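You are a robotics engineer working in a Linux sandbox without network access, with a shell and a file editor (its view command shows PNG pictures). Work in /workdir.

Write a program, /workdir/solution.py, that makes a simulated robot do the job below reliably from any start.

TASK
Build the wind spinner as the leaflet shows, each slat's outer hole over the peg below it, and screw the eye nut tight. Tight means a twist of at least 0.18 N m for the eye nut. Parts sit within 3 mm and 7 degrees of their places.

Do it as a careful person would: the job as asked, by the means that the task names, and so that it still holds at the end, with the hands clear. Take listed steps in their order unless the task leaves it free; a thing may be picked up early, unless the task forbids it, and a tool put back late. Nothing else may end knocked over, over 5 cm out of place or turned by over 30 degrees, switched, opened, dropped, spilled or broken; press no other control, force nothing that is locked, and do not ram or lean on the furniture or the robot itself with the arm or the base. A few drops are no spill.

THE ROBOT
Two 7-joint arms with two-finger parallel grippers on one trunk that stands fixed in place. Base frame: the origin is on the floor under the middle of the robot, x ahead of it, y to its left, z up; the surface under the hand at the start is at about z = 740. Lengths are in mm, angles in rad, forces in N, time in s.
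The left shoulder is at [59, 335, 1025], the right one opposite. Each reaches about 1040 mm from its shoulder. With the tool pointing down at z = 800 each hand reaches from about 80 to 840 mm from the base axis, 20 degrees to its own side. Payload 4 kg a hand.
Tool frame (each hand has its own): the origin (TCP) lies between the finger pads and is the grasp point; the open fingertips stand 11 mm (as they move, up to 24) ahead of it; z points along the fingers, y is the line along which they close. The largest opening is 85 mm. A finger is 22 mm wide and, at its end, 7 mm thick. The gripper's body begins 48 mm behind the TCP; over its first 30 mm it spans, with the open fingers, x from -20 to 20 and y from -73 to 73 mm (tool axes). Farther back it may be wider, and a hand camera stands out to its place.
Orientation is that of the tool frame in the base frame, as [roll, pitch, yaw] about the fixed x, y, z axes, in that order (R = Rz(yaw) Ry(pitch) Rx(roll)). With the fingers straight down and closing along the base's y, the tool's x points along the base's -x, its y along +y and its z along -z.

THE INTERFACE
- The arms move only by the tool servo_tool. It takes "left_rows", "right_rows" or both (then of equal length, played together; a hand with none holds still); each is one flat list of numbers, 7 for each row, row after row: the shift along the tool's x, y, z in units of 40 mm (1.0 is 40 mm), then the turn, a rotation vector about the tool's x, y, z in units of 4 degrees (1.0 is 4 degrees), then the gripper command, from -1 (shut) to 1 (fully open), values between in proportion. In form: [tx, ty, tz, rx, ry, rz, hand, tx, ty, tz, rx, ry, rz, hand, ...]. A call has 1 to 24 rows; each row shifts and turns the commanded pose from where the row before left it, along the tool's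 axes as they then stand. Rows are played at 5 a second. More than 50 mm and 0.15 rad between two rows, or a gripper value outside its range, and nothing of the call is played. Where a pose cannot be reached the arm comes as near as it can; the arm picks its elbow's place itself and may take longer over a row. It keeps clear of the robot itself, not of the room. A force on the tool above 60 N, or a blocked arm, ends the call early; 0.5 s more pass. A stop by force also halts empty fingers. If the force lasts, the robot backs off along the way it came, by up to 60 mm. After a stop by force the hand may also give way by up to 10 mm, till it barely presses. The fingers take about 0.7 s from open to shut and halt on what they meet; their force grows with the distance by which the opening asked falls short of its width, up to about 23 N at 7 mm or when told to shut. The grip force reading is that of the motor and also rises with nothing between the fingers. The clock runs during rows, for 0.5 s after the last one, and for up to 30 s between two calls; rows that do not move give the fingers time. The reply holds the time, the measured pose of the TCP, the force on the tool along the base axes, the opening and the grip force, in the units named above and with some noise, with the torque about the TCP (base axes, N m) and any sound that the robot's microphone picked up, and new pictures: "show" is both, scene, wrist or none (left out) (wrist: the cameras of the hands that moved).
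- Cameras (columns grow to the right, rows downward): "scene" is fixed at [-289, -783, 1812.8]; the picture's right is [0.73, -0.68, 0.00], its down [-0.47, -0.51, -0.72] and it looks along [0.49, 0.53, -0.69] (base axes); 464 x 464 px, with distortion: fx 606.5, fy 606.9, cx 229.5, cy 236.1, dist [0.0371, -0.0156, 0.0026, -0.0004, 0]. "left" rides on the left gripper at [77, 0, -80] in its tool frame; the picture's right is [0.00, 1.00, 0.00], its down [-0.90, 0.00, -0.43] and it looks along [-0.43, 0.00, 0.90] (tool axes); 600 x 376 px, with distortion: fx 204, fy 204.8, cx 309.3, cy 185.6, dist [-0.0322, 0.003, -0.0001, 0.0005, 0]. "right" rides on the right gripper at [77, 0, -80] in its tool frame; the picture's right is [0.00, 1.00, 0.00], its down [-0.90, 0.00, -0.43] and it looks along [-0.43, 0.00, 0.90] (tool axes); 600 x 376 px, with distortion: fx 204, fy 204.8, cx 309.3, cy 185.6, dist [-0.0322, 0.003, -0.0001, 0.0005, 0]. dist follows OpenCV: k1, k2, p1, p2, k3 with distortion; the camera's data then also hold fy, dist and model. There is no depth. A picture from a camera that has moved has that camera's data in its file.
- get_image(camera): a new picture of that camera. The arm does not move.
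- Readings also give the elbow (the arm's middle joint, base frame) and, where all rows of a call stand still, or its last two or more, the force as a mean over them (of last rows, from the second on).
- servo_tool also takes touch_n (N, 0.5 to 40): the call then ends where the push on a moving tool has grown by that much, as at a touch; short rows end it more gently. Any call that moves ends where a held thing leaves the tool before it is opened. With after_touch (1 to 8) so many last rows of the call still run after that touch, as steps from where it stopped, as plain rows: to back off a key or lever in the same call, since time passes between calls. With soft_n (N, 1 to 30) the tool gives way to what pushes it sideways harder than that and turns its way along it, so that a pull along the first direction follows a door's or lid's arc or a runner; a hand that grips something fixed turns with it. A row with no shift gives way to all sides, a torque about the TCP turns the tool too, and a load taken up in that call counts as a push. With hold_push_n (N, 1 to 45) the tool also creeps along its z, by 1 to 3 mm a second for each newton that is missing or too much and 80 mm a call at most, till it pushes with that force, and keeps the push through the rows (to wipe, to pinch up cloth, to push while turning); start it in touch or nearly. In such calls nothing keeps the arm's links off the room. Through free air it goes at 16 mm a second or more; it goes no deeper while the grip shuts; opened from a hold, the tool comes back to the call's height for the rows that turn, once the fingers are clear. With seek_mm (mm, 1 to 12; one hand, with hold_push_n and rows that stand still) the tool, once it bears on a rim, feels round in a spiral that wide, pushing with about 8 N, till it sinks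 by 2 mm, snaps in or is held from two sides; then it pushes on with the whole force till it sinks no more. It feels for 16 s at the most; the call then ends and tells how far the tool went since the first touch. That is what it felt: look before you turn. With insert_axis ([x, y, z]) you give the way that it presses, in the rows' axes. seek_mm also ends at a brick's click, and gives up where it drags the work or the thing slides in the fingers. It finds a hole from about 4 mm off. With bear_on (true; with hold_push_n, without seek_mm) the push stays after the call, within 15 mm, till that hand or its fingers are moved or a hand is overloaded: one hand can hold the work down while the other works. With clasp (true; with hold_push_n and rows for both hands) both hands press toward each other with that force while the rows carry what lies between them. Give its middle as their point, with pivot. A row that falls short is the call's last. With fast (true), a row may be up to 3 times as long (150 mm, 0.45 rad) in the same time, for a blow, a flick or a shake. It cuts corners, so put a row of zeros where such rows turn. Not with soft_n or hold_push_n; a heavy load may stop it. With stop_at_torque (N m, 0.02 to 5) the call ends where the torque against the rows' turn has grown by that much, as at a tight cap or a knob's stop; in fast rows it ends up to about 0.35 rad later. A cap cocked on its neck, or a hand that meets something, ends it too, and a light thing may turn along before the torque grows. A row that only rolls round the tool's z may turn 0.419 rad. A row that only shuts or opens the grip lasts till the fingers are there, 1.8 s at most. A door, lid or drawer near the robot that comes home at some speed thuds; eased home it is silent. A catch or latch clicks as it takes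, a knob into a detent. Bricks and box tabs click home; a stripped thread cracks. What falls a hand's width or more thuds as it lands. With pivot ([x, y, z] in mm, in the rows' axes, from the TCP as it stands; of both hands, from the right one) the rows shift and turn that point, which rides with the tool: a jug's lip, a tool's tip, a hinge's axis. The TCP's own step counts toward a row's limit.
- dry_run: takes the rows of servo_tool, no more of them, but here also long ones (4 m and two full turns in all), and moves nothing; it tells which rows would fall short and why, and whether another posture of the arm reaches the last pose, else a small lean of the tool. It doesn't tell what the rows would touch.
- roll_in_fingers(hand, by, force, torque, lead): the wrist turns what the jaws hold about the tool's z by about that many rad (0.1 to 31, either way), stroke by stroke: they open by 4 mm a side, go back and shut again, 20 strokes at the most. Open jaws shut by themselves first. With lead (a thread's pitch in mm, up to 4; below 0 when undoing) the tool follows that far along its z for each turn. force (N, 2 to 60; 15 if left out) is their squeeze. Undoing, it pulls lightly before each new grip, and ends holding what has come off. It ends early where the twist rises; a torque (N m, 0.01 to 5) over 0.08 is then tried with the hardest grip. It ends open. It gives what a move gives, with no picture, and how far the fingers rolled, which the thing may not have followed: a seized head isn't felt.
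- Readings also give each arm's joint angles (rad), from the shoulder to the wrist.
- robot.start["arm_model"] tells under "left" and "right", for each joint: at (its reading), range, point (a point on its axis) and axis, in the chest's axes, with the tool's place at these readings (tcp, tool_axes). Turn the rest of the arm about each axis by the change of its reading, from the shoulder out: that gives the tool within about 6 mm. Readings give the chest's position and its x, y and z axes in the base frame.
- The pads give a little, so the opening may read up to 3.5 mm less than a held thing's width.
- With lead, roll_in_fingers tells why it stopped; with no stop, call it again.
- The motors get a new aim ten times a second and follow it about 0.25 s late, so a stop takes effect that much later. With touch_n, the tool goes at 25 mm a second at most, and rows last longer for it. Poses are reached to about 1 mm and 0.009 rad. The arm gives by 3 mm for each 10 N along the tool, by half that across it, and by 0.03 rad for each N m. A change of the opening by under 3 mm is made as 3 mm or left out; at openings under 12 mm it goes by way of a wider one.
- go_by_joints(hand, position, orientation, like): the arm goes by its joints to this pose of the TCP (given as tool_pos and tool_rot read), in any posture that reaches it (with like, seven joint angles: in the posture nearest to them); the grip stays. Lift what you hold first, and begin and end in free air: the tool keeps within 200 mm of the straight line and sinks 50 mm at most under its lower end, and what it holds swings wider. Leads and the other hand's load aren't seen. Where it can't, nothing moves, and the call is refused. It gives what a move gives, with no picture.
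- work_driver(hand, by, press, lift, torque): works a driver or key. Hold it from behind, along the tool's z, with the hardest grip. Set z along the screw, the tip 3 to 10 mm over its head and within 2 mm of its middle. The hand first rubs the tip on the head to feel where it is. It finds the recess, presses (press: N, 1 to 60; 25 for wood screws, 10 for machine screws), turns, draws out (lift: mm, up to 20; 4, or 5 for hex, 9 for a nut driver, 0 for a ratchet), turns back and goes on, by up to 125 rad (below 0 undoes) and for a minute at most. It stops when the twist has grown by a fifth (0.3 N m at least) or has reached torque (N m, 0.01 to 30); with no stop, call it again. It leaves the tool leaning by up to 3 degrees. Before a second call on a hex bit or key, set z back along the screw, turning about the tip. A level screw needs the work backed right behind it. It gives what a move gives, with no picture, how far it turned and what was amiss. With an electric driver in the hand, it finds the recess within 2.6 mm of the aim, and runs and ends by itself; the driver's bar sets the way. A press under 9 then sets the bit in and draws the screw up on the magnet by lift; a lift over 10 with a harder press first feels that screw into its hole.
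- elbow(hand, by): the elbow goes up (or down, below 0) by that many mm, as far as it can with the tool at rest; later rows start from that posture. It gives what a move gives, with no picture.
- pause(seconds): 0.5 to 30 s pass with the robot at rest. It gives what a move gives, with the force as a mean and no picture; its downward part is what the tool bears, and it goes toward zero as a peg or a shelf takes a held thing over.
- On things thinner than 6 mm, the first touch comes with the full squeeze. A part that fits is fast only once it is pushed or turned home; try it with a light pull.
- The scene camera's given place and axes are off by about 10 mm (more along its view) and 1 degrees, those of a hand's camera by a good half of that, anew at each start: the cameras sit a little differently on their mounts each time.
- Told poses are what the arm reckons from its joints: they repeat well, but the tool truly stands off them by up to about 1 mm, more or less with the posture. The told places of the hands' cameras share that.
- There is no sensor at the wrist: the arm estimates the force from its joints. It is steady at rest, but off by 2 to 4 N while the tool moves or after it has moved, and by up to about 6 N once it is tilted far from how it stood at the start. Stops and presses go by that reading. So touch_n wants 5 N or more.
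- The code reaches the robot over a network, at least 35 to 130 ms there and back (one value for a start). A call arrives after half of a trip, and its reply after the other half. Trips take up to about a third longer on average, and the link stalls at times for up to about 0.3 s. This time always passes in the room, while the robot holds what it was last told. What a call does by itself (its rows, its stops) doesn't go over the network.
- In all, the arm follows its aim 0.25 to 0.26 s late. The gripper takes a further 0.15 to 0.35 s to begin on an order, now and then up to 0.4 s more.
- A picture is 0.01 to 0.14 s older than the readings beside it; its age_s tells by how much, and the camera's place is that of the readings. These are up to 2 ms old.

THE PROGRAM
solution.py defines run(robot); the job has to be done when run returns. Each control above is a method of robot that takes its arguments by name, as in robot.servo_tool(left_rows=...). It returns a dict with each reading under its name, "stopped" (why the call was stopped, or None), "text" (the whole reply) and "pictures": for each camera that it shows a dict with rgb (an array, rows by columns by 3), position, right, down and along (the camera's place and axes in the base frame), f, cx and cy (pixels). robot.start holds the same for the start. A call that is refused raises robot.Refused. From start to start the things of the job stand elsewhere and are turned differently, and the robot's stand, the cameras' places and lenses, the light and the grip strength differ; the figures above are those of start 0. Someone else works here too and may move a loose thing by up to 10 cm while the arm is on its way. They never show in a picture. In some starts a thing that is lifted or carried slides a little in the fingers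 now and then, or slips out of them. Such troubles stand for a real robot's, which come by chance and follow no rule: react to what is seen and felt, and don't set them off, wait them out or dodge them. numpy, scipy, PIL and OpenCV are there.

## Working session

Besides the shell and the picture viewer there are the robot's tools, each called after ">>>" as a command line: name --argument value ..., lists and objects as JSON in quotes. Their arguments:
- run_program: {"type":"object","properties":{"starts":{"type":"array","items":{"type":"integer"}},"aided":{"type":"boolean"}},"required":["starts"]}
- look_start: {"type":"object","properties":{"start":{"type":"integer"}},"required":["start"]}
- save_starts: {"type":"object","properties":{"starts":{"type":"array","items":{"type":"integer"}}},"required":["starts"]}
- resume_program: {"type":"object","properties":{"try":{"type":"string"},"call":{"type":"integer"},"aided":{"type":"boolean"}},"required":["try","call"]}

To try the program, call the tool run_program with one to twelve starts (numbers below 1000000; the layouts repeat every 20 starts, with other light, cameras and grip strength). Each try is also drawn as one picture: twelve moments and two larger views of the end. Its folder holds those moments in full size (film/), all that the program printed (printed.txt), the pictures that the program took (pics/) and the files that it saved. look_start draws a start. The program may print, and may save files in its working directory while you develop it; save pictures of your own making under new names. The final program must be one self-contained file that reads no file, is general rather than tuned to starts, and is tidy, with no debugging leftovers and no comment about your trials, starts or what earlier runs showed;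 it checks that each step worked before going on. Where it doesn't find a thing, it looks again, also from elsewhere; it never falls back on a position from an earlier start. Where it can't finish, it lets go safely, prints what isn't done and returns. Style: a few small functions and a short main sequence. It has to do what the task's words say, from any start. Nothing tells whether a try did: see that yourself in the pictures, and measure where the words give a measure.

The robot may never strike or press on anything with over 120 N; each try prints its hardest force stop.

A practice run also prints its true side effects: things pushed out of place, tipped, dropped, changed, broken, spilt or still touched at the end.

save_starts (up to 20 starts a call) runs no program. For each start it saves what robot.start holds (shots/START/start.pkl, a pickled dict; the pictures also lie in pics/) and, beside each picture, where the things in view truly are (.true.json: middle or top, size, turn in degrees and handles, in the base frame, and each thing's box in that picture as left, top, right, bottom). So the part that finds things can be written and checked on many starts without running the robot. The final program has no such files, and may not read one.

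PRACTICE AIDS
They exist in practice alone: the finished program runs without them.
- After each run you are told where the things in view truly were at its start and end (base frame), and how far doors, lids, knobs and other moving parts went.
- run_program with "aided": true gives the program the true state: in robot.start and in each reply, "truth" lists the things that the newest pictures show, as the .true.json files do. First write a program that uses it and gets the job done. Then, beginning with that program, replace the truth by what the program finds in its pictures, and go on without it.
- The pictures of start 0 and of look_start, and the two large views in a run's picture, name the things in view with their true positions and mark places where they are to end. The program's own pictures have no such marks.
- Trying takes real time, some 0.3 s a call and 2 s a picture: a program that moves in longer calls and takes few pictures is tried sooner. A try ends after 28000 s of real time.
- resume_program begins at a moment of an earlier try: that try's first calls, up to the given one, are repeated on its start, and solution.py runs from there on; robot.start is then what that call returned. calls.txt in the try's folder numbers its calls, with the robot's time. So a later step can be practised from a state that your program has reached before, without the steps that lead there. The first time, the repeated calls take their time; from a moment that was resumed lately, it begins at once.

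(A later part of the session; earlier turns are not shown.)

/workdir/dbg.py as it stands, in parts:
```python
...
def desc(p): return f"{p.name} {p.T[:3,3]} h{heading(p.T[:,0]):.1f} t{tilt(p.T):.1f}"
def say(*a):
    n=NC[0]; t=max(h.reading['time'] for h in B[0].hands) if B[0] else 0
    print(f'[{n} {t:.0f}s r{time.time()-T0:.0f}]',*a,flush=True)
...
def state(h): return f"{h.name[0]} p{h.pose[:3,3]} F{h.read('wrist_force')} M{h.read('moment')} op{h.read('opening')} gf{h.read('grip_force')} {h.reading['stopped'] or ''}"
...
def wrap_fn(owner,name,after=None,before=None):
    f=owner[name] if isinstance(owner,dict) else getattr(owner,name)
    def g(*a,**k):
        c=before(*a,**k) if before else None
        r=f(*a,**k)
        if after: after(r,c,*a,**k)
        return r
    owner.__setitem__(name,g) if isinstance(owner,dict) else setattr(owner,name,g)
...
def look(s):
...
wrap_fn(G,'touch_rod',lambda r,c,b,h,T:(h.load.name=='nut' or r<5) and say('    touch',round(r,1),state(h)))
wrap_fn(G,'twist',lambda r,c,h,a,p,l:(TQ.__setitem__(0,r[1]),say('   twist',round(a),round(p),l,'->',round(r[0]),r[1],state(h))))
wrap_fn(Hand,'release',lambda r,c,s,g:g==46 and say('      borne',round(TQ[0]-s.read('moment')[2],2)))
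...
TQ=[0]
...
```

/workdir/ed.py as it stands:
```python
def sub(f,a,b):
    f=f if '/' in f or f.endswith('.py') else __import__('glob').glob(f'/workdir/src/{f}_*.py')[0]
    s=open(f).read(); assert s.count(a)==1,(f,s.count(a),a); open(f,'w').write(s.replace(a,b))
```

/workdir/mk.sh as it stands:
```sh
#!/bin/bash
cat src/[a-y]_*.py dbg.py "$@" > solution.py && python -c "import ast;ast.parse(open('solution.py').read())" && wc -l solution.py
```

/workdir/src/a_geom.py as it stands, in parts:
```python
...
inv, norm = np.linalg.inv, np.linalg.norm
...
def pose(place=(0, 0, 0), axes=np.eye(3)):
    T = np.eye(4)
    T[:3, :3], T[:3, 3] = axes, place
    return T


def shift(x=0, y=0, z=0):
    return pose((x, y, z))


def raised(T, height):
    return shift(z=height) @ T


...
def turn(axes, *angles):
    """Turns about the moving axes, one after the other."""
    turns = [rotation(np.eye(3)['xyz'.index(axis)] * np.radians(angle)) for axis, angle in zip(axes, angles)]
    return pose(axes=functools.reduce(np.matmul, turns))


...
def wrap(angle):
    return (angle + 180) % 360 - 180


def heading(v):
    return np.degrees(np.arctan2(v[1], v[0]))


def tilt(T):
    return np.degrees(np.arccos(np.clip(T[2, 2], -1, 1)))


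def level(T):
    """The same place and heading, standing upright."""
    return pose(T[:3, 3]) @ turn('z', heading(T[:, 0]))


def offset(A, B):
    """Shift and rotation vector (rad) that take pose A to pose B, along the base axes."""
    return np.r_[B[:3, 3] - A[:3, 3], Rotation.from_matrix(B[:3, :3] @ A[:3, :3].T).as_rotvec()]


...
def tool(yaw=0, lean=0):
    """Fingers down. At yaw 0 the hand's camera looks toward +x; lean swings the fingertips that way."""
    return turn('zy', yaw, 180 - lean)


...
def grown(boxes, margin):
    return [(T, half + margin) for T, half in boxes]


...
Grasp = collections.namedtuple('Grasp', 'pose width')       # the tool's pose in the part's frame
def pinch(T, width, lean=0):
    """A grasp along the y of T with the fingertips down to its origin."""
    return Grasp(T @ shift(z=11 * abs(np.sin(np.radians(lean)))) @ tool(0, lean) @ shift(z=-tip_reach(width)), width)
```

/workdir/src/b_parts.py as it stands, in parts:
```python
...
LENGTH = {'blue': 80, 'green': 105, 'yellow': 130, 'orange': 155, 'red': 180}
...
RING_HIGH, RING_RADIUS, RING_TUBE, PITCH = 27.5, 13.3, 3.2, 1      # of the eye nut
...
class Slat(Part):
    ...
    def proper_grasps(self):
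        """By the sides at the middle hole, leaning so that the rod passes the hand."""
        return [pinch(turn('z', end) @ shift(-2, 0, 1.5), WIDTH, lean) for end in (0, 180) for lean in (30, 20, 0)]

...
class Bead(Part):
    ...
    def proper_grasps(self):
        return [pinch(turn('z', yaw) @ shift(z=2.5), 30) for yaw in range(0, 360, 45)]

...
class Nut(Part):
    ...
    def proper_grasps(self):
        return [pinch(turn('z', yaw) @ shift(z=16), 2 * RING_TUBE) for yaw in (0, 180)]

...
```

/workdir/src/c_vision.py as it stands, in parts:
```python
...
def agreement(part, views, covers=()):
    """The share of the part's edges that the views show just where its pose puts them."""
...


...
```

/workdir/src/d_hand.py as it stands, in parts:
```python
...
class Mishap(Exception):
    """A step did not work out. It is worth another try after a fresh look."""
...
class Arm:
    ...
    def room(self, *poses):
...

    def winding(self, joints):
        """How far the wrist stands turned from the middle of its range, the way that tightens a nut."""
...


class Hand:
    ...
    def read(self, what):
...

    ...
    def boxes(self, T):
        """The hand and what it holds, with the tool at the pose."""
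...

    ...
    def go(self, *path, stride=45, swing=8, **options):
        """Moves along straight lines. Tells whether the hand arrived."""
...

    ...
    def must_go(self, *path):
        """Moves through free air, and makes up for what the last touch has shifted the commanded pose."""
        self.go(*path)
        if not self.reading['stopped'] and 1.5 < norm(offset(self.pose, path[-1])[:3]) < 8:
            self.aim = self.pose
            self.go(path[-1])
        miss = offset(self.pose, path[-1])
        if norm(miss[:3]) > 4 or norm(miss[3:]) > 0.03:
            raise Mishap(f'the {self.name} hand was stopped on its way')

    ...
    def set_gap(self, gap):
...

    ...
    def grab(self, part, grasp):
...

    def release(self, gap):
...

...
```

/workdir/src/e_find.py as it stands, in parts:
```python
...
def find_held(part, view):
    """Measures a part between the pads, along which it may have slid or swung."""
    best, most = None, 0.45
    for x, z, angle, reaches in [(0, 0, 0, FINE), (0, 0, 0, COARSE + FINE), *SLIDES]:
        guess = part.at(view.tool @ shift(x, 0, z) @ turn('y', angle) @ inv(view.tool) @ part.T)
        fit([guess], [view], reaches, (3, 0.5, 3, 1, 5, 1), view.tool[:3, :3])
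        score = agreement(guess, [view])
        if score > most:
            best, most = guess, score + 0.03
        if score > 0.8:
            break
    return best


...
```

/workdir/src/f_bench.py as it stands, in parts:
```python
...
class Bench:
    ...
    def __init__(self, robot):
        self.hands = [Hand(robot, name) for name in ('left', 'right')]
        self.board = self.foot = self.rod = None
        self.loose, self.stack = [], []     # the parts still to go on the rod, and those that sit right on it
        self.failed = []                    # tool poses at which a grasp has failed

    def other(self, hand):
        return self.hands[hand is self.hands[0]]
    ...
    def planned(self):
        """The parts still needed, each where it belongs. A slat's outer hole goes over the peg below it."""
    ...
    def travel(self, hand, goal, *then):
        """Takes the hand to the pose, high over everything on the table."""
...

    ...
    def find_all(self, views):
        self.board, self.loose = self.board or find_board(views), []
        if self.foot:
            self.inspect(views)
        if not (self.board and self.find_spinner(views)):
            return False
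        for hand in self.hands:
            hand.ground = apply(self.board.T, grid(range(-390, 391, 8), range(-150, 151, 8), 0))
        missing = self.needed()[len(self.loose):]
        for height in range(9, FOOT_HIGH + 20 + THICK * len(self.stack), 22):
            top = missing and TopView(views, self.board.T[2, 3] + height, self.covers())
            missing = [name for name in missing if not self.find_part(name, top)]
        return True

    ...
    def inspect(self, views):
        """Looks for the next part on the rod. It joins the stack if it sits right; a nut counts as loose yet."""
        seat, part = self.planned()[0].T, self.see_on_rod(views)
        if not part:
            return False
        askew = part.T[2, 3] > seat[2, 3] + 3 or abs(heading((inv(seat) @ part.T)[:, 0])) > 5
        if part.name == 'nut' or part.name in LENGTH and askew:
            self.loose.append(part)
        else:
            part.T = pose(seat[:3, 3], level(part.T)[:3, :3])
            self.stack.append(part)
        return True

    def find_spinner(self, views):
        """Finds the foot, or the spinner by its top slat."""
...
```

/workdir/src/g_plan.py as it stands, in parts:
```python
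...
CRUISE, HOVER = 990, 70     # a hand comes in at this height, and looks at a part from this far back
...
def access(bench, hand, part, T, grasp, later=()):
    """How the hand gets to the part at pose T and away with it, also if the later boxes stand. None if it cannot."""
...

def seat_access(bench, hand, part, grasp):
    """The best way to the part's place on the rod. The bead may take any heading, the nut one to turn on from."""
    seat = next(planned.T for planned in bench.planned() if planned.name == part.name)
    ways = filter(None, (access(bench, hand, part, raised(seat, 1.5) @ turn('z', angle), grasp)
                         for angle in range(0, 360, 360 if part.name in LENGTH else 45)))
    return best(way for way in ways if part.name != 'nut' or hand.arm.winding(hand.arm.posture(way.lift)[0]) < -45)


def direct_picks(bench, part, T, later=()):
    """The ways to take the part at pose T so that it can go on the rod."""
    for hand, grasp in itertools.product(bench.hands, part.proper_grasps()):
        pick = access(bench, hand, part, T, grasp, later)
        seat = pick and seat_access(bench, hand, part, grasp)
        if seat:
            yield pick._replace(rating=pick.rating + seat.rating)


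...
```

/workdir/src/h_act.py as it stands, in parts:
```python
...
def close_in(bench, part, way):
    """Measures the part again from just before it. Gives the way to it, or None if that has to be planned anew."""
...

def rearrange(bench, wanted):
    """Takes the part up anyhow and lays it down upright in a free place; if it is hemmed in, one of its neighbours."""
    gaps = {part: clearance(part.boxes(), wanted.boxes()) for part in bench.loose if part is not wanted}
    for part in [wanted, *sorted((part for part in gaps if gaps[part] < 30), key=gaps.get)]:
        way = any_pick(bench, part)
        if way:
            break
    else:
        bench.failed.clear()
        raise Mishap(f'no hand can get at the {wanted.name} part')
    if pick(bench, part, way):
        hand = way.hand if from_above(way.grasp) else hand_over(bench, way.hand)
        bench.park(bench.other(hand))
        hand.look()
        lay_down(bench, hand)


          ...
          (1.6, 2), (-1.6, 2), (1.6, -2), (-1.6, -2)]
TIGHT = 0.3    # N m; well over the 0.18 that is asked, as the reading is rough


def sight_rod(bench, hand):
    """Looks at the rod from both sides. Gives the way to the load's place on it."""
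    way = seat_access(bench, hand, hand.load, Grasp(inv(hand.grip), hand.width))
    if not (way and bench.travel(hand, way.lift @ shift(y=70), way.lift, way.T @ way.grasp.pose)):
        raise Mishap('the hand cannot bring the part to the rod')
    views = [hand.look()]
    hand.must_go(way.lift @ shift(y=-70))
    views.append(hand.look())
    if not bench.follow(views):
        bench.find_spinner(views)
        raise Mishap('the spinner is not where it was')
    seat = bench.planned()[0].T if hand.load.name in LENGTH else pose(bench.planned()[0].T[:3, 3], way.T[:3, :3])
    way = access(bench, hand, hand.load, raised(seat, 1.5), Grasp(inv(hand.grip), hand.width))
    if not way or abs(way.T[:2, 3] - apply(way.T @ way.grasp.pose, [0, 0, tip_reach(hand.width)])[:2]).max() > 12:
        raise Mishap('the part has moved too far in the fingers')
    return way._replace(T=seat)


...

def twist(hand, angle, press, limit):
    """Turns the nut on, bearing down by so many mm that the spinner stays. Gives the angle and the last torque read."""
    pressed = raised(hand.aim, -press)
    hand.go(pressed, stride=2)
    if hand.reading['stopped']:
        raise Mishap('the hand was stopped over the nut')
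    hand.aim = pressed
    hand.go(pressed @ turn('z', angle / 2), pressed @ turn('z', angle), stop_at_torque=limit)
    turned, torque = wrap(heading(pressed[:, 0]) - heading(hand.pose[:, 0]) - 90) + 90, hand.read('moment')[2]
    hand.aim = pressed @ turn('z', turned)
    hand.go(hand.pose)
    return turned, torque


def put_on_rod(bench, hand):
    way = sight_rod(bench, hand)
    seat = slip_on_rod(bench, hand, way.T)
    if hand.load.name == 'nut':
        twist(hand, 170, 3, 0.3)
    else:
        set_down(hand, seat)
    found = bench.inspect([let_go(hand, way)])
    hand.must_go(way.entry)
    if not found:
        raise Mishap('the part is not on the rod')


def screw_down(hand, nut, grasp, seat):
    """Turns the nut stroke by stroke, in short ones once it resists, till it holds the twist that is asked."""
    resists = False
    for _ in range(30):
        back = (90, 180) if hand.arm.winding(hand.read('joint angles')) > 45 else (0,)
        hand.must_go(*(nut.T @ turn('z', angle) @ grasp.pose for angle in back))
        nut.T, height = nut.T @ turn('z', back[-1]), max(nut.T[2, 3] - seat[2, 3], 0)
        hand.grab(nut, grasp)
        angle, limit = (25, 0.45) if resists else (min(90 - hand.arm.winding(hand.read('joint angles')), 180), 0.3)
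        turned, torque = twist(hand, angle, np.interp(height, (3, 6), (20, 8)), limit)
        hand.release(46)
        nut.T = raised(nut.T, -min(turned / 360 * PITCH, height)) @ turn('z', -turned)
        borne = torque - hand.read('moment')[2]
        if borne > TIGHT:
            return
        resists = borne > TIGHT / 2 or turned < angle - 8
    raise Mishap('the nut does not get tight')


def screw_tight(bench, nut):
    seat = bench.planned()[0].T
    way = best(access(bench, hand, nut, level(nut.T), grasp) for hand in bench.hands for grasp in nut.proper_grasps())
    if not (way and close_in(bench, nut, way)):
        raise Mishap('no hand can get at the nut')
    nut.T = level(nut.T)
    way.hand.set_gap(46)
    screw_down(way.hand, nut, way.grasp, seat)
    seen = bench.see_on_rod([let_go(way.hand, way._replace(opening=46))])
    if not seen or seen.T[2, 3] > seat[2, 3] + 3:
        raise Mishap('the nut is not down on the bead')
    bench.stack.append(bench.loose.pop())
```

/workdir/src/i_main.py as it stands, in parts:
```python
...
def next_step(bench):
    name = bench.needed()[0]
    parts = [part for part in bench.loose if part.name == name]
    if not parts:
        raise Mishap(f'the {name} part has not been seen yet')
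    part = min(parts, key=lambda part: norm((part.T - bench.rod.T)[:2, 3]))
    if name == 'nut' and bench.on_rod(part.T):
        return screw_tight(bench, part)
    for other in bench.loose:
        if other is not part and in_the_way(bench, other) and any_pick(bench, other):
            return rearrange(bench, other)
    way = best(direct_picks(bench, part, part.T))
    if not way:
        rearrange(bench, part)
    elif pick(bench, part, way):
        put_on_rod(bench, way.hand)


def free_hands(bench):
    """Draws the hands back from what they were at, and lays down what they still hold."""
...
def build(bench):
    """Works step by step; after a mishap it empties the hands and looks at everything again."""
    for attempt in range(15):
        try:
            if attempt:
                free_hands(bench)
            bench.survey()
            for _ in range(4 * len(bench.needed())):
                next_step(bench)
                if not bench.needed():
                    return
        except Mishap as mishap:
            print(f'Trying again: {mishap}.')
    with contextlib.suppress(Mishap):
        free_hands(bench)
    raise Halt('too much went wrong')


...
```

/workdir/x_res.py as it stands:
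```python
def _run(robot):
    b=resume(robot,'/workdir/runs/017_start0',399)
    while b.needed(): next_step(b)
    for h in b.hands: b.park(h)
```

```bash
cd /workdir; rm -rf my/src_bak2; cp -r src my/src_bak2; grep -h 'see nut' runs/0*/printed.txt | cut -c1-140; cat > e1.py <<'EOF'
from ed import sub
sub('b',"for end in (0, 180) for lean in (30, 20, 0)]","for end in (0, 180) for lean in (35, 25, 0)]")
sub('b',"return [pinch(turn('z', yaw) @ shift(z=16), 2 * RING_TUBE) for yaw in (0, 180)]","return [pinch(turn('z', yaw) @ shift(z=15), 2 * RING_TUBE) for yaw in (0, 180)]")
sub('g','''def seat_access(bench, hand, part, grasp):''','''def seat_access(bench, hand, part, grasp, later=()):''')
sub('g',"raised(seat, 1.5) @ turn('z', angle), grasp)\n","raised(seat, 1.5) @ turn('z', angle), grasp, later)\n")
sub('g','''    """The ways to take the part at pose T so that it can go on the rod."""
    for hand, grasp in itertools.product(bench.hands, part.proper_grasps()):
        pick = access(bench, hand, part, T, grasp, later)
        seat = pick and seat_access(bench, hand, part, grasp)
        if seat:
            yield pick._replace(rating=pick.rating + seat.rating)
''','''    """The ways to take the part at pose T so that it can go on the rod. Those tried in vain rate lower."""
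    for hand, grasp in itertools.product(bench.hands, part.proper_grasps()):
        pick = access(bench, hand, part, T, grasp, later)
        seat = pick and seat_access(bench, hand, part, grasp, grown(bench.rod.boxes(), 3))
        if seat:
            tries = sum(way.hand is hand and np.allclose(way.grasp.pose, grasp.pose) for way in bench.tried)
            yield pick._replace(rating=pick.rating + seat.rating - tries ** 2 / 2)
''')
sub('f','''        self.failed = []                    # tool poses at which a grasp has failed
''','''        self.failed = []                    # tool poses at which a grasp has failed
        self.tried = []                     # the ways in which the next part has been taken up
''')
sub('f','''        if self.foot:
            self.inspect(views)
        if not (self.board and self.find_spinner(views)):
            return False
''','''        seen = self.foot and self.inspect(views)
        if not (self.board and self.find_spinner(views)):
            return False
        if self.tried and not seen:
            self.inspect(views)
''')
sub('f','''            self.stack.append(part)
        return True
''','''            self.stack.append(part)
            self.tried.clear()
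        return True
''')
sub('e','''        score = agreement(guess, [view])
        if score > most:
            best, most = guess, score + 0.03
        if score > 0.8:
            break
    return best
''','''        score = agreement(guess, [view]) - norm(offset(part.T, guess.T)[:3]) / 50
        if score > most:
            best, most = guess, score + 0.03
        if score > 0.7:
            break
    return best
''')
sub('e','''    """Measures a part between the pads, along which it may have slid or swung."""
    best, most = None, 0.45''','''    """Measures a part between the pads, along which it may have slid or swung, though seldom far."""
    best, most = None, 0.4''')
sub('d','''        if not self.reading['stopped'] and 1.5 < norm(offset(self.pose, path[-1])[:3]) < 8:
''','''        if not self.reading['stopped'] and 1.5 < norm(offset(self.pose, path[-1]) * [1, 1, 1, 80, 80, 80]) < 8:
''')
sub('h','''def rearrange(bench, wanted):
    """Takes the part up anyhow and lays it down upright in a free place; if it is hemmed in, one of its neighbours."""
''','''def examine(bench, part):
    """Measures the part from close above."""
    above = inv(part.T) @ pose(part.T[:3, 3]) @ shift(z=45)
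    grasps = [Grasp(above @ tool(yaw), 69) for yaw in range(0, 360, 45)]
    way = best(access(bench, hand, part, part.T, grasp) for hand in bench.hands for grasp in grasps)
    if way and close_in(bench, part, way):
        way.hand.must_go(way.entry)


def rearrange(bench, wanted):
    """Takes the part up anyhow and lays it down upright in a free place; if it is hemmed in, one of its neighbours."""
    if wanted.name in LENGTH and tilt(wanted.T) > 25:
        examine(bench, wanted)
''')
sub('h','''    if not (way and bench.travel(hand, way.lift @ shift(y=70), way.lift, way.T @ way.grasp.pose)):
        raise Mishap('the hand cannot bring the part to the rod')
    views = [hand.look()]
    hand.must_go(way.lift @ shift(y=-70))
''','''    beside = way and [way.lift @ shift(y=y) for y in (70, 45, 20, 0, -20, -45, -70)]
    beside = way and [T for T in beside if hand.arm.room(T, way.lift) > -0.5]
    if not (beside and bench.travel(hand, beside[0], beside[-1], way.lift, way.T @ way.grasp.pose)):
        raise Mishap('the hand cannot bring the part to the rod')
    views = [hand.look()]
    hand.must_go(beside[-1])
''')
s=open('src/h_act.py').read()
a=s.index('def twist('); b=s.index('def put_on_rod')
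s=s[:a]+'''def twist(hand, angle, press, limit):
    """Turns the nut on, bearing down so that the spinner stays put. Gives the angle turned."""
    start = hand.aim
    hand.go(*[start] * 4, start @ turn('z', angle / 2), start @ turn('z', angle), swing=9.1,
            hold_push_n=press, stop_at_torque=limit)
    hand.aim = hand.pose
    return wrap(heading(start[:, 0]) - heading(hand.pose[:, 0]) - 90) + 90


'''+s[b:]
a=s.index('def screw_down(')
s=s[:a]+'''def screw_down(hand, nut, grasp, seat):
    """Turns the nut stroke by stroke, in short ones once it resists, till it has borne the twist three times."""
    borne = 0
    for _ in range(40):
        back = (90, 180) if hand.arm.winding(hand.read('joint angles')) > 60 else (0,)
        hand.must_go(*(nut.T @ turn('z', angle) @ grasp.pose for angle in back))
        nut.T, height = nut.T @ turn('z', back[-1]), max(nut.T[2, 3] - seat[2, 3], 0)
        hand.grab(nut, grasp)
        angle = 12 if borne else min(90 - hand.arm.winding(hand.read('joint angles')), 180)
        turned = twist(hand, angle, np.interp(height, (4, 6.5), (35, 15)), 1.5 * TIGHT if borne else TIGHT)
        stopped, torque = 'torque' in (hand.reading['stopped'] or ''), hand.read('moment')[2]
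        hand.release(46)
        nut.T = raised(nut.T, -min(turned / 360 * PITCH, height)) @ turn('z', -turned)
        torque -= hand.read('moment')[2]
        borne = borne + 1 if stopped or torque > TIGHT else borne * (torque > 0.18)
        if borne == 3:
            return
    raise Mishap('the nut does not get tight')


def screw_tight(bench, nut):
    seat = bench.planned()[0].T
    way = best(access(bench, hand, nut, level(nut.T), grasp) for hand in bench.hands for grasp in nut.proper_grasps())
    if not (way and close_in(bench, nut, way)):
        raise Mishap('no hand can get at the nut')
    nut.T = level(nut.T)
    way.hand.set_gap(46)
    screw_down(way.hand, nut, way.grasp, seat)
    way.hand.must_go(raised(way.hand.aim, HOVER))
    if nut.T[2, 3] > seat[2, 3] + 3:
        raise Mishap('the nut is not down on the bead')
    bench.stack.append(bench.loose.pop())
'''
open('src/h_act.py','w').write(s)
sub('h',"twist(hand, 170, 3, 0.3)","twist(hand, 170, 6, 1.5 * TIGHT)")
sub('i','''    elif pick(bench, part, way):
        put_on_rod(bench, way.hand)
''','''    elif pick(bench, part, way):
        bench.tried.append(way)
        put_on_rod(bench, way.hand)
''')
sub('i','''    for attempt in range(15):
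        try:
            if attempt:
                free_hands(bench)
''','''    mishaps = []        # how high the stack stood at each
    while mishaps.count(len(bench.stack)) < 10:
        try:
            if mishaps:
                free_hands(bench)
''')
sub('i','''                    return
        except Mishap as mishap:
            print(f'Trying again: {mishap}.')
''','''                    return
            raise Mishap('the work does not get on')
        except Mishap as mishap:
            print(f'Trying again: {mishap}.')
            mishaps.append(len(bench.stack))
''')
sub('dbg.py','''wrap_fn(G,'twist',lambda r,c,h,a,p,l:(TQ.__setitem__(0,r[1]),say('   twist',round(a),round(p),l,'->',round(r[0]),r[1],state(h))))''','''wrap_fn(G,'twist',lambda r,c,h,a,p,l:(TQ.__setitem__(0,h.read('moment')[2]),say('   twist',round(a),round(p),round(l,2),'->',round(r),state(h)[:110])))
wrap_fn(G,'screw_down',lambda r,c,h,n,g,s:say('  screwed; height',round(n.T[2,3]-s[2,3],1)),lambda h,n,g,s:say('  screw from',round(n.T[2,3]-s[2,3],1),h.name))
wrap_fn(G,'examine',lambda r,c,b,p:say('  examined',desc(p)),lambda b,p:say('  examine',desc(p)))''')
EOF
python e1.py; cat par.sh; (time ./par.sh t10.py) 2>&1 | tail -70
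```

```text
[427 906s r117]    see nut [-0.34 -0.08  6.11  0.84 -0.51  7.55] 0.84
[578 1283s r1131]    see nut [ -1.46  -0.12   4.13  -1.42   0.71 -49.21] 0.83
[763 1742s r2517]    see nut [-0.69 -0.23 -1.26  0.86  0.34 45.15] 0.79
[802 1807s r2683]    see nut [  0.08   1.82   5.87  -1.89   0.37 -36.34] 0.66
[866 1982s r2764]    see nut [ -0.83   0.25  -0.92  -0.29  -0.12 -39.43] 0.7
[957 2208s r2967]    see nut [-0.16 -1.58 -1.5  -2.22  0.3  41.  ] 0.83
[1042 2425s r3130]    see nut [ 0.11 -0.69 -1.21 -1.73 -0.15 40.9 ] 0.77
[1076 2478s r3269]    see nut [ -0.74  -0.96   5.1    2.15  -0.42 -12.87] 0.71
[1140 2655s r3353]    see nut [  0.02  -0.05  -0.95  -0.57  -0.22 -16.44] 0.76
[1198 2777s r3489]    see nut [  1.23  -3.54  -0.99  -0.16   1.13 -55.61] 0.72
[706 1624s r1415]    see nut [  0.74   0.57   1.94   1.1   -0.13 -11.09] 0.84
[909 2147s r3160]    see nut [-0.08 -0.13 -0.66 -0.7   0.67 20.34] 0.79
[935 2191s r3290]    see nut [ -2.69  -0.14  -0.09   0.13   0.51 -22.46] 0.88
[556 1318s r1109]    see nut [-0.84 -0.78  5.1   0.84  0.23 53.27] 0.79
[666 1579s r2306]    see nut [ 1.68  1.66 -2.9   0.36  0.67  3.2 ] 0.89
#!/bin/bash
OMP_NUM_THREADS=1 python $1 0 1 2 3 4 5 6 7 8 9 > my/o1.txt 2>&1 &
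OMP_NUM_THREADS=1 python $1 10 11 12 13 14 15 16 17 18 19 > my/o2.txt 2>&1
wait; cat my/o1.txt my/o2.txt | sed 's/np.float64//g'
0: bR35 gL35 yL35 
      early <nut t104 l r5.4 w24 tip[-0. -8.  4.] z[-0.  -0.9  0.3] sp16 -> w6 tip[ 0.  0. 23.] z[-0.  0. -1.] to [ 468. -200.] r5.4> oL35 rL25 rR25 oR25 yR25 gR35 bL25 bL0 nR0  t 4
1: bR35 gR35 yR35 oL35 rR25 rL25 oR25 yL0 gL0 
      <blue t0 l r8.4 w80 tip[0. 0. 2.] z[ 0.  0. -1.] sp5 to [435. 209.] r4.0> bL0 bL0 
      <nut t104 l r6.0 w24 tip[-0. -8.  4.] z[-0.  -0.9  0.3] sp16 -> w6 tip[ 0.  0. 23.] z[-0.  0. -1.] to [ 435. -231.] r5.5> nR0  t 6
2: 
      <blue t0 r r8.2 w80 tip[0. 0. 2.] z[ 0.  0. -1.] sp5 to [ 485. -148.] r3.1> bR35 gR35 yL35 oL35 rR25 rL25 oR25 yR25 gL0 
      <blue t157 l r5.4 w80 tip[ 0.  3. 10.] z[0.  0.6 0.8] sp5 -> w28 tip[20. -0.  8.] z[ 0.5 -0.  -0.9] to [ 445. -228.] r5.3> bR0 bL0 
      <nut t104 l r6.0 w24 tip[-0. -8.  4.] z[-0.  -0.9  0.3] sp16 -> w6 tip[ 0.  0. 23.] z[-0.  0. -1.] to [ 445. -228.] r5.5> nR0  t 6
3: bL35 gL35 
      <yellow t0 l r9.6 w28 tip[0. 0. 2.] z[ 0.  0. -1.] sp16 to [425. 352.] r5.4> yL35 oL35 
      <red t0 l r8.3 w28 tip[70. -0.  8.] z[ 0.5 -0.  -0.9] sp16 to [385. 352.] r5.0> rL25 rL25 oL25 yR25 gL0 bL0 bL0 
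      <nut t132 r r5.4 w24 tip[-0. -8.  4.] z[-0.  -0.9  0.3] sp16 -> w6 tip[ 0.  0. 23.] z[-0.  0. -1.] to [465. 272.] r4.9> nL0  t 7
4: bL35 
      early <nut t107 l r5.7 w24 tip[-0. -8.  4.] z[-0.  -0.9  0.3] sp16 -> w6 tip[ 0.  0. 23.] z[-0.  0. -1.] to [ 436. -231.] r5.5> gL35 yL35 oL35 rR25 rL25 oR25 yR25 gR25 bR0 bL0 nR0  t 4
5: bR35 gR35(6) 
      early <nut t106 l r5.7 w24 tip[-0. -8. -1.] z[-0.  -1.  -0.3] sp16 -> w6 tip[ 0.  0. 28.] z[ 0.4 -0.  -0.9] to [ 446. -200.] r5.3> yR35 oR35 rL25 rR25 oL25 
      <yellow t0 l r6.1 w6 tip[-23.  -8.  16.] z[ 0.  0. -1.] sp16 to [446. 200.] r5.4> yL0 gL0 bL0 bL0 nR0  t 5
6: bR35 gR35 yR35 oR35 
      early <nut t105 r r5.8 w24 tip[-0. -8. -1.] z[-0.  -1.  -0.3] sp16 -> w6 tip[ 0.  0. 23.] z[ 0.  0. -1.] to [566. 201.] r5.4> rR25 rL25 oL25(10) yL0 gL0 
      <blue t0 l r8.4 w28 tip[20.  0.  6.] z[ 0.   0.2 -1. ] sp16 to [446. 201.] r5.4> bL0 bL0 nL0  t 4
7: bR35 gR35 yL35(10) oL35 rL25 rR25 
      <orange t0 r r8.2 w28 tip[20.  0.  6.] z[ 0.  0. -1.] sp16 to [ 436. -220.] r5.5> oR25 yR0 gL0 bL0 bL0 
      <nut t106 r r6.1 w24 tip[-0. -8.  3.] z[-0. -1. -0.] sp16 -> w6 tip[ 0.  0. 23.] z[-0.  0. -1.] to [436. 220.] r5.4> nL0  t 6
8: bR35 gL35 yR35(6) oL35 
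      early <nut t106 l r5.5 w24 tip[-0. -8.  4.] z[-0.  -0.9  0.3] sp16 -> w6 tip[ 0.  0. 23.] z[-0.  0. -1.] to [ 507. -211.] r5.4> rL25 rR25 oL25 yL0 gR25 bL0 bL0 nR0  t 4
9: bL35(10) gR35 yR35 oL35 rL25 rR25(10) oR25 yL0 gL0 bR0 bL0 
      <nut t133 r r5.5 w24 tip[-0. -6.  2.] z[-0.  -0.8  0.6] sp16 -> w6 tip[ 0.  0. 23.] z[-0.  0. -1.] to [445. 200.] r5.4> nL0  t 4
10: bR35(10) gR35 yR35 oR35 rR25 rL25 
      early <nut t107 l r5.8 w24 tip[-0. -8.  3.] z[-0. -1. -0.] sp16 -> w6 tip[ 0.  0. 23.] z[-0.  0. -1.] to [ 435. -209.] r5.4> oL25 yL0 gL0 
      <blue t0 l r8.6 w80 tip[0. 0. 2.] z[ 0.  0. -1.] sp5 to [435. 231.] r4.1> bL0 bL0 nR0  t 6
11: bL35 gL35 yL35 oL35 rL25 
      early <nut t104 l r5.9 w24 tip[-0. -8. -1.] z[-0.  -1.  -0.3] sp16 -> w6 tip[ 0.  0. 28.] z[ 0.4 -0.  -0.9] to [ 383. -303.] r5.5> rR25 oR25 yR25 gL0 bR0 bL0 nR0  t 4
12: 
      <blue t15 l r9.9 w28 tip[0. 0. 2.] z[ 0.  0. -1.] sp16 to [361.  65.] r4.5> bR35 
      <green t0 l r8.8 w28 tip[0. 0. 2.] z[-0.  0. -1.] sp16 to [361.  65.] r4.5> gR35 yL35 
      <orange t0 l r8.8 w28 tip[-45.   0.   2.] z[-0.  0. -1.] sp16 to [362. 225.] r5.5> oL35 rL25 rR25(6) oR25 yR0 gR0 bR0 bL0 
      <nut t105 r r6.0 w24 tip[-0. -8.  4.] z[-0.  -0.9  0.3] sp16 -> w6 tip[ 0.  0. 23.] z[-0.  0. -1.] to [403. 264.] r5.0> nL0  t 15
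13: bL35 gL35 yL35 
      early <red t0 l r9.6 w28 tip[0. 0. 2.] z[ 0.  0. -1.] sp16 to [426. 301.] r5.6> oL35 rL25 rR25 oR25 yR0 gR35 bR0 bL0 
      <nut t106 l r5.9 w24 tip[-0. -8.  3.] z[-0. -1.  0.] sp16 -> w6 tip[ 0.  0. 23.] z[-0.  0. -1.] to [ 467. -219.] r5.4> nR0  t 7
14: bR35 gL35 yL35 oL35 rL25 rR25 oR25 yR25 gR25 bL0 bL0 
      <nut t106 l r4.8 w24 tip[-0. -6.  2.] z[-0.  -0.8  0.6] sp16 -> w6 tip[ 0.  0. 23.] z[-0.  0. -1.] to [ 436. -229.] r5.5> nR0  t 6
15: bR35 gR35 yL35 oR35 rR25 rL25 oL25 yR0 gL0 bL0 bL0 
      <nut t132 l r5.3 w24 tip[-0. -6.  2.] z[-0.  -0.8  0.6] sp16 -> w6 tip[ 0.  0. 23.] z[-0.  0. -1.] to [ 465. -230.] r5.5> nR0  t 4
16: bR35 gL35 yR35 oL35 
      early <nut t105 l r5.1 w24 tip[-0. -6.  2.] z[-0.  -0.8  0.6] sp16 -> w6 tip[ 0.  0. 23.] z[-0.  0. -1.] to [ 486. -211.] r5.4> rL25 rR25 oR25(10) 
      <<yellow IMPOSSIBLE>> yellow-FAIL gR0 
      <blue t18 l r9.3 w28 tip[20.  0.  8.] z[ 0.5  0.  -0.9] sp16 to [445. 269.] r5.0> bL25 bL0 nR0  t 5
17: bL35 gR35 yL35 oL35 rL25 rR25 oR25 yR0 gL0 bL0 bL0 
      <nut t108 r r6.2 w24 tip[-0. -8.  4.] z[-0.  -0.9  0.3] sp16 -> w6 tip[ 0.  0. 23.] z[-0.  0. -1.] to [466. 224.] r5.4> nL0  t 4
18: bR35 gL35 
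      <yellow t0 l r9.3 w28 tip[0. 0. 2.] z[ 0.  0. -1.] sp16 to [437. 121.] r4.9> yL35 oR35 rL25 rR25 oR25 yR25 gR25 bL0 bL0 
      <nut t107 r r6.3 w24 tip[-0. -8.  4.] z[-0.  -0.9  0.3] sp16 -> w6 tip[ 0.  0. 23.] z[-0.  0. -1.] to [437. 201.] r5.4> nL0  t 7
19: bR35 gR35 yL35 oL35 rR25 rL25 oR25 yR0 
      <green t32 l r9.0 w28 tip[0. 0. 6.] z[ 0.   0.2 -1. ] sp16 to [437. 230.] r5.4> gL0 bL0 bL0 
      <nut t104 r r6.0 w24 tip[-0. -8.  4.] z[-0.  -0.9  0.3] sp16 -> w6 tip[ 0.  0. 23.] z[-0.  0. -1.] to [437. 230.] r5.5> nL0  t 4

real	1m0.915s
user	1m49.967s
sys	0m0.350s
```

```bash
cd /workdir; ./mk.sh x_res.py
```

```text
1690 solution.py
```

>>> resume_program --try "017_start0" --call 399

```text
start 0: the program ran to its end; ended at 929 s after 37 calls; force stops 0; side effects: none; picture: runs/031_start0/film.png
truly, at the start (base frame, mm): spinner rod middle [387.0, -35.0, 845.0], turned 86.0 degrees; blue slat middle [309.0, 307.0, 765.0], turned 113.0 degrees; green slat middle [266.0, -340.0, 765.0], turned 90.0 degrees; yellow slat middle [326.0, 170.0, 765.0], turned -90.0 degrees; orange slat middle [449.0, -449.0, 765.0], turned -10.0 degrees; red slat middle [386.0, 180.0, 765.0], turned 90.0 degrees; red slat middle [326.0, -340.0, 765.0], turned -90.0 degrees; orange slat middle [270.0, 174.0, 765.0], turned 81.0 degrees; yellow slat middle [506.0, -330.0, 765.0], turned 90.0 degrees; green slat middle [493.0, 251.0, 765.0], turned -48.0 degrees; blue slat middle [386.0, -320.0, 765.0], turned -90.0 degrees; pine bead middle [506.0, 120.0, 764.0], turned -90.0 degrees; eye nut middle [300.0, 26.0, 764.0], turned 140.0 degrees; wind spinner leaflet middle [648.0, -80.0, 873.0], turned -90.0 degrees; grey work board middle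 [386.0, -80.0, 747.0], turned -90.0 degrees
truly, at the end (base frame, mm): spinner rod middle [387.0, -35.0, 845.0], turned 85.0 degrees; blue slat middle [388.0, -35.0, 904.0], turned 86.0 degrees; green slat middle [387.0, -35.0, 891.0], turned -113.0 degrees; yellow slat middle [387.0, -35.0, 813.0], turned 125.0 degrees; orange slat middle [388.0, -35.0, 865.0], turned -154.0 degrees; red slat middle [387.0, -34.0, 839.0], turned 166.0 degrees; red slat middle [387.0, -34.0, 852.0], turned 6.0 degrees; orange slat middle [387.0, -35.0, 826.0], turned -34.0 degrees; yellow slat middle [387.0, -35.0, 878.0], turned 46.0 degrees; green slat middle [388.0, -35.0, 800.0], turned -75.0 degrees; blue slat middle [387.0, -35.0, 787.0], turned 86.0 degrees; pine bead middle [388.0, -35.0, 915.0], turned 18.0 degrees; eye nut middle [387.0, -35.0, 952.0], turned -32.0 degrees; grey work board middle [386.0, -80.0, 747.0], turned -90.0 degrees; wind spinner leaflet middle [648.0, -80.0, 873.0], turned -90.0 degrees; scrap tray middle [408.0, 810.0, 752.0], turned -90.0 degrees
opped in row 7 (right hand): the force on the tool changed by as much as was asked; the commanded pose now lies on the row's line, as far along as the tool got
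[421 902s r72]    twist 170 6 0.45 -> 170 r p[387.5 -35.2 969.3] F[-1.3 -0.2  5.6] M[-0.15 -0.14  0.04] op6.8 gf22.8 
[426 908s r83]    see nut [-0.18  0.5   5.69  1.46  0.02 20.86] 0.73
[426 908s r83]    inspect True NOT STACKED
[427 913s r84] == step 11 nut
[431 918s r87]   screw from 5.7 right
[434 926s r140]    twist 180 21 0.3 -> 180 r p[388.2 -35.2 966. ] F[-9.  -3.5 20.6] M[-0.47 -0.67 -0.03] op6.8 gf22.9 
[435 928s r148]       borne -0.03
Traceback (most recent call last):
  File "solution.py", line 1684, in run
    try: _run(Counted(robot))
         ~~~~^^^^^^^^^^^^^^^^
  File "solution.py", line 1689, in _run
    while b.needed(): next_step(b)
                      ~~~~~~~~~^^^
  File "solution.py", line 1631, in g
    r=f(*a,**k)
  File "solution.py", line 1538, in next_step
    return screw_tight(bench, part)
  File "solution.py", line 1515, in screw_tight
    screw_down(way.hand, nut, way.grasp, seat)
    ~~~~~~~~~~^^^^^^^^^^^^^^^^^^^^^^^^^^^^^^^^
  File "solution.py", line 1631, in g
    r=f(*a,**k)
  File "solution.py", line 1493, in screw_down
    hand.must_go(*(nut.T @ turn('z', angle) @ grasp.pose for angle in back))
    ~~~~~~~~~~~~^^^^^^^^^^^^^^^^^^^^^^^^^^^^^^^^^^^^^^^^^^^^^^^^^^^^^^^^^^^^
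  File "solution.py", line 720, in must_go
    raise Mishap(f'the {self.name} hand was stopped on its way')
<run_path>.Mishap: the right hand was stopped on its way
Traceback (most recent call last):
  File "solution.py", line 1684, in run
    try: _run(Counted(robot))
         ~~~~^^^^^^^^^^^^^^^^
  File "solution.py", line 1689, in _run
    while b.needed(): next_step(b)
                      ~~~~~~~~~^^^
  File "solution.py", line 1631, in g
    r=f(*a,**k)
  File "solution.py", line 1538, in next_step
    return screw_tight(bench, part)
  File "solution.py", line 1515, in screw_tight
    screw_down(way.hand, nut, way.grasp, seat)
    ~~~~~~~~~~^^^^^^^^^^^^^^^^^^^^^^^^^^^^^^^^
  File "solution.py", line 1631, in g
    r=f(*a,**k)
  File "solution.py", line 1493, in screw_down
    hand.must_go(*(nut.T @ turn('z', angle) @ grasp.pose for angle in back))
    ~~~~~~~~~~~~^^^^^^^^^^^^^^^^^^^^^^^^^^^^^^^^^^^^^^^^^^^^^^^^^^^^^^^^^^^^
  File "solution.py", line 720, in must_go
    raise Mishap(f'the {self.name} hand was stopped on its way')
<run_path>.Mishap: the right hand was stopped on its way
```

```bash
cd /workdir; awk '$1>=418 || /not arr/' runs/031_start0/trace.txt | sed 's/ q\[[^]]*\]//' | cut -c1-230
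```

```text
   not arrived: miss [ 0.39  0.22 -7.96  0.04 -0.17  0.12]
418 893.8 servo r n1  p[388.  -30.  977.9] r[-180.    -0.1  171.6] F[-3.1 -0.8 -0.6] M[ 0.07 -0.44 -0.07] op6.8 gf22.8 
419 894.5 servo r n1  p[387.4 -35.4 978.1] r[179.9   0.  171.5] F[-1.3  0.9  0. ] M[-0.16 -0.22 -0.04] op6.8 gf22.9 
420 896.5 servo r n7 {'touch_n': 7} p[387.  -35.2 969.8] r[-180.    -0.1  171.6] F[-2.9 -0.7  1. ] M[-0.11 -0.34 -0.07] op6.8 gf22.8 stopped in row 7 (right hand): the force on the tool changed by as much as was asked; the command
   not arrived: miss [ 0.19  0.08 -4.36  0.04 -0.17  0.12]
421 902.3 servo r n24 {'hold_push_n': 6, 'stop_at_torque': 0.44999999999999996} p[387.5 -35.2 969.3] r[-179.8   -0.1    1.8] F[-1.3 -0.2  5.6] M[-0.15 -0.14  0.04] op6.8 gf22.8 
422 904.1 servo r n1  p[387.5 -35.2 969.3] r[-179.9   -0.1    1.8] F[-0.3  0.4 -0.5] M[-0.09 -0.18  0.  ] op22.3 gf0.1 
423 905.0 servo r n2  p[ 387.3  -35.2 1036.6] r[-179.8   -0.2    1.8] F[-1.3  0.  -0.6] M[-0.07 -0.26  0.03] op22.3 gf0.0 
424 905.8 servo r n1  p[ 387.7  -35.2 1039.3] r[-179.9   -0.1    1.8] F[-2.   0.9 -1. ] M[-0.23 -0.33 -0.03] op22.3 gf0.0 
425 907.3 servo r n1  p[ 387.8  -35.2 1039.3] r[-179.8   -0.1    1.8] F[-1.9  0.8 -1. ] M[-0.22 -0.31 -0.02] op84.9 gf0.1 
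426 908.0 servo r n1  p[ 387.8  -35.2 1039.3] r[-179.8   -0.1    1.8] F[-1.9  0.9 -1.1] M[-0.21 -0.3  -0.02] op84.9 gf0.0 
427 913.1 servo r n22  p[ 387.8  -35.1 1035.2] r[-179.9    0.3  172. ] F[-2.7  1.4  1. ] M[-0.15 -0.48  0.04] op84.9 gf0.0 
428 915.1 go_by r n0  p[ 387.8  -34.  1040.5] r[-179.9   -0.2  147.5] F[-2.5  1.2 -0.9] M[-0.26 -0.44  0.01] op84.9 gf0.0 
429 915.8 servo r n1  p[ 386.1  -35.8 1040. ] r[178.8   0.1 147.6] F[-2.   1.6 -0.6] M[-0.24 -0.37  0.01] op84.9 gf0.0 
430 916.6 servo r n1  p[ 386.1  -35.8 1040. ] r[178.8   0.1 147.6] F[-1.9  1.6 -0.7] M[-0.24 -0.36  0.01] op84.9 gf0.0 
431 918.0 servo r n1  p[ 386.   -35.9 1040. ] r[178.3   0.1 147.6] F[-2.3  1.  -1.3] M[-0.14 -0.39 -0.01] op45.9 gf0.0 
432 918.9 servo r n2  p[387.2 -34.4 970.4] r[180.   -0.2 147.5] F[-3.2  0.   0.2] M[-0.11 -0.51  0.  ] op45.9 gf0.1 
433 920.5 servo r n1  p[386.7 -34.7 970.4] r[180.   -0.2 147.5] F[-4.8 -0.1 -0.4] M[-0.21 -0.52 -0.07] op7.1 gf23.0 
434 926.5 servo r n24 {'hold_push_n': np.float64(21.43069243021546), 'stop_at_torque': 0.3} p[388.2 -35.2 966. ] r[-179.9    0.   -32.4] F[-9.  -3.5 20.6] M[-0.47 -0.67 -0.03] op6.8 gf22.9 
   not arrived: miss [-0.85  0.6   4.05 -0.08  0.05 -0.12]
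435 928.3 servo r n1  p[388.1 -35.3 966.1] r[180.    0.  -32.4] F[-5.5  1.1 -0.7] M[-0.37 -0.86  0.  ] op46.5 gf0.1 
436 929.0 servo r n1  p[386.  -34.  957.9] r[180.    0.  -32.3] F[-4.1 -0.4 -1.2] M[-0.04 -0.6   0.  ] op46.5 gf0.1 
   not arrived: miss [ 1.35 -0.6  11.65 -0.02  0.01 -0.06]
```

```bash
cd /workdir; cat > e1.py <<'EOF'
from ed import sub
sub('h','''    """Turns the nut on, bearing down so that the spinner stays put. Gives the angle turned."""
    start = hand.aim
    hand.go(*[start] * 4, start @ turn('z', angle / 2), start @ turn('z', angle), swing=9.1,
            hold_push_n=press, stop_at_torque=limit)
    hand.aim = hand.pose
    return wrap(heading(start[:, 0]) - heading(hand.pose[:, 0]) - 90) + 90
''','''    """Turns the nut on, bearing down so that the spinner stays put. Gives the angle turned and the torque met."""
    start = hand.aim
    hand.go(*[start] * 4, start @ turn('z', angle / 2), start @ turn('z', angle), swing=9.1,
            hold_push_n=press, stop_at_torque=limit)
    torque = np.inf if 'torque' in (hand.reading['stopped'] or '') else hand.read('moment')[2]
    hand.aim = raised(hand.pose, -GIVE * hand.read('wrist_force')[2])
    hand.go(hand.pose)
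    return wrap(heading(start[:, 0]) - heading(hand.pose[:, 0]) - 90) + 90, torque
''')
sub('h','''        turned = twist(hand, angle, np.interp(height, (4, 6.5), (35, 15)), 1.5 * TIGHT if borne else TIGHT)
        stopped, torque = 'torque' in (hand.reading['stopped'] or ''), hand.read('moment')[2]
''','''        turned, torque = twist(hand, angle, np.interp(height, (4, 6.5), (35, 15)), 1.5 * TIGHT if borne else TIGHT)
''')
sub('h',"borne + 1 if stopped or torque > TIGHT","borne + 1 if torque > TIGHT")
sub('h','''TIGHT = 0.3    # N m; well over the 0.18 that is asked, as the reading is rough
''','''TIGHT = 0.3     # N m; well over the 0.18 that is asked, as the reading is rough
GIVE = 0.52     # mm by which a pressing hand stays behind its commanded pose, for each newton
''')
sub('dbg.py',"TQ.__setitem__(0,h.read('moment')[2]),say('   twist',round(a),round(p),round(l,2),'->',round(r),","TQ.__setitem__(0,r[1]),say('   twist',round(a),round(p),round(l,2),'->',round(r[0]),r[1],")
EOF
python e1.py; ./mk.sh x_res.py
```

```text
1692 solution.py
```

>>> resume_program --try "017_start0" --call 399

```text
start 0: the program ran to its end; ended at 1139 s after 124 calls; force stops 0; side effects: none; picture: runs/032_start0/film.png
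truly, at the start (base frame, mm): spinner rod middle [387.0, -35.0, 845.0], turned 86.0 degrees; blue slat middle [309.0, 307.0, 765.0], turned 113.0 degrees; green slat middle [266.0, -340.0, 765.0], turned 90.0 degrees; yellow slat middle [326.0, 170.0, 765.0], turned -90.0 degrees; orange slat middle [449.0, -449.0, 765.0], turned -10.0 degrees; red slat middle [386.0, 180.0, 765.0], turned 90.0 degrees; red slat middle [326.0, -340.0, 765.0], turned -90.0 degrees; orange slat middle [270.0, 174.0, 765.0], turned 81.0 degrees; yellow slat middle [506.0, -330.0, 765.0], turned 90.0 degrees; green slat middle [493.0, 251.0, 765.0], turned -48.0 degrees; blue slat middle [386.0, -320.0, 765.0], turned -90.0 degrees; pine bead middle [506.0, 120.0, 764.0], turned -90.0 degrees; eye nut middle [300.0, 26.0, 764.0], turned 140.0 degrees; wind spinner leaflet middle [648.0, -80.0, 873.0], turned -90.0 degrees; grey work board middle [386.0, -80.0, 747.0], turned -90.0 degrees
truly, at the end (base frame, mm): spinner rod middle [387.0, -32.0, 845.0], turned 82.0 degrees; blue slat middle [387.0, -32.0, 904.0], turned 83.0 degrees; green slat middle [387.0, -32.0, 891.0], turned -116.0 degrees; yellow slat middle [387.0, -32.0, 813.0], turned 122.0 degrees; orange slat middle [387.0, -32.0, 865.0], turned -157.0 degrees; red slat middle [386.0, -31.0, 839.0], turned 163.0 degrees; red slat middle [387.0, -31.0, 852.0], turned 3.0 degrees; orange slat middle [387.0, -31.0, 826.0], turned -37.0 degrees; yellow slat middle [387.0, -31.0, 878.0], turned 43.0 degrees; green slat middle [387.0, -32.0, 800.0], turned -78.0 degrees; blue slat middle [387.0, -32.0, 787.0], turned 83.0 degrees; pine bead middle [387.0, -32.0, 916.0], turned 15.0 degrees; eye nut middle [387.0, -32.0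, 947.0], turned -79.0 degrees; scrap tray middle [408.0, 810.0, 752.0], turned -90.0 degrees
7 -34.5 965.3] F[-1.2  1.9  0.4] M[-0.23 -0.68 -0.02] op6.8 gf23.1 
[451 970s r432]       borne -0.05
[456 986s r542]    twist 179 35 0.3 -> 180 0.06 r p[387.7 -34.2 964.7] F[-0.4  0.7  0.6] M[ 0.2  -0.46  0.02] op6.8 gf22.5 
[457 987s r551]       borne 0.03
[461 1004s r670]    twist 178 35 0.3 -> 178 0.06 r p[387.5 -34.  964.5] F[0.5 1.7 1.6] M[ 0.06 -0.3   0.04] op6.8 gf23.0 
[462 1005s r678]       borne -0.02
[467 1020s r784]    twist 179 35 0.3 -> 179 -0.02 r p[388.4 -34.7 963.7] F[-3.3  2.9  1.5] M[-0.17 -0.98 -0.1 ] op6.8 gf22.8 
[468 1022s r794]       borne 0.01
[473 1036s r879]    twist 179 35 0.3 -> 179 0.0 r p[387.8 -34.4 963.2] F[-2.7  2.1  1.8] M[-0.14 -0.66  0.02] op6.8 gf23.2 
[474 1037s r891]       borne -0.05
[478 1053s r1031]    twist 179 35 0.3 -> 179 0.01 r p[387.7 -35.3 962.8] F[1.1 3.7 1.6] M[-0.24 -0.33 -0.05] op6.8 gf22.6 
[479 1054s r1041]       borne 0.04
[484 1070s r1127]    twist 180 35 0.3 -> 180 0.08 r p[388.7 -35.2 962.2] F[-2.2  0.8  3.5] M[-0.63 -0.78  0.  ] op6.8 gf23.7 
[485 1071s r1139]       borne 0.07
[490 1085s r1240]    twist 179 35 0.3 -> 179 0.08 r p[388.3 -34.7 961.6] F[-0.3 -1.8  2.9] M[ 0.16 -0.41  0.05] op6.8 gf22.9 
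[491 1086s r1244]       borne 0.13
[496 1101s r1299]    twist 180 35 0.3 -> 180 0.17 r p[388.8 -34.8 961.1] F[-1.7  2.1  1.1] M[-0.46 -0.32  0.06] op6.8 gf22.9 
[497 1102s r1302]       borne 0.22
[501 1110s r1312]   stopped: servo_tool stopped in row 7 (right hand): the torque grew by the amount asked; the commanded pose is now the measured one
[502 1112s r1314]    twist 180 35 0.3 -> 11 inf r p[386.7 -34.4 961.2] F[-3.1 -1.1  2.1] M[-0.12 -0.22  0.06] op6.8 gf23.0 
[503 1114s r1316]       borne inf
[508 1119s r1328]    twist 12 35 0.45 -> 12 0.37 r p[386.9 -33.7 961.3] F[-2.1  3.5 -1.1] M[-0.03 -0.59  0.07] op6.8 gf22.5 
[509 1120s r1331]       borne 0.3
[513 1123s r1340]   stopped: servo_tool stopped in row 6 (right hand): the torque grew by the amount asked; the commanded pose is now the measured one
[514 1126s r1343]    twist 12 35 0.45 -> 9 inf r p[388.3 -33.6 961.1] F[-5.9 -0.1  1.9] M[-0.09 -0.65  0.09] op6.8 gf22.5 
[515 1127s r1346]       borne inf
[519 1130s r1357]   stopped: servo_tool stopped in row 6 (right hand): the torque grew by the amount asked; the commanded pose is now the measured one
[520 1133s r1359]    twist 12 35 0.45 -> 8 inf r p[387.2 -33.6 961.2] F[-3.3 -0.3  0.4] M[-0.31 -0.16 -0.04] op6.8 gf22.9 
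[521 1134s r1362]       borne inf
[521 1134s r1362]   screwed; height 0.0
```

```bash
cd /workdir; ./mk.sh
```

```text
1688 solution.py
```

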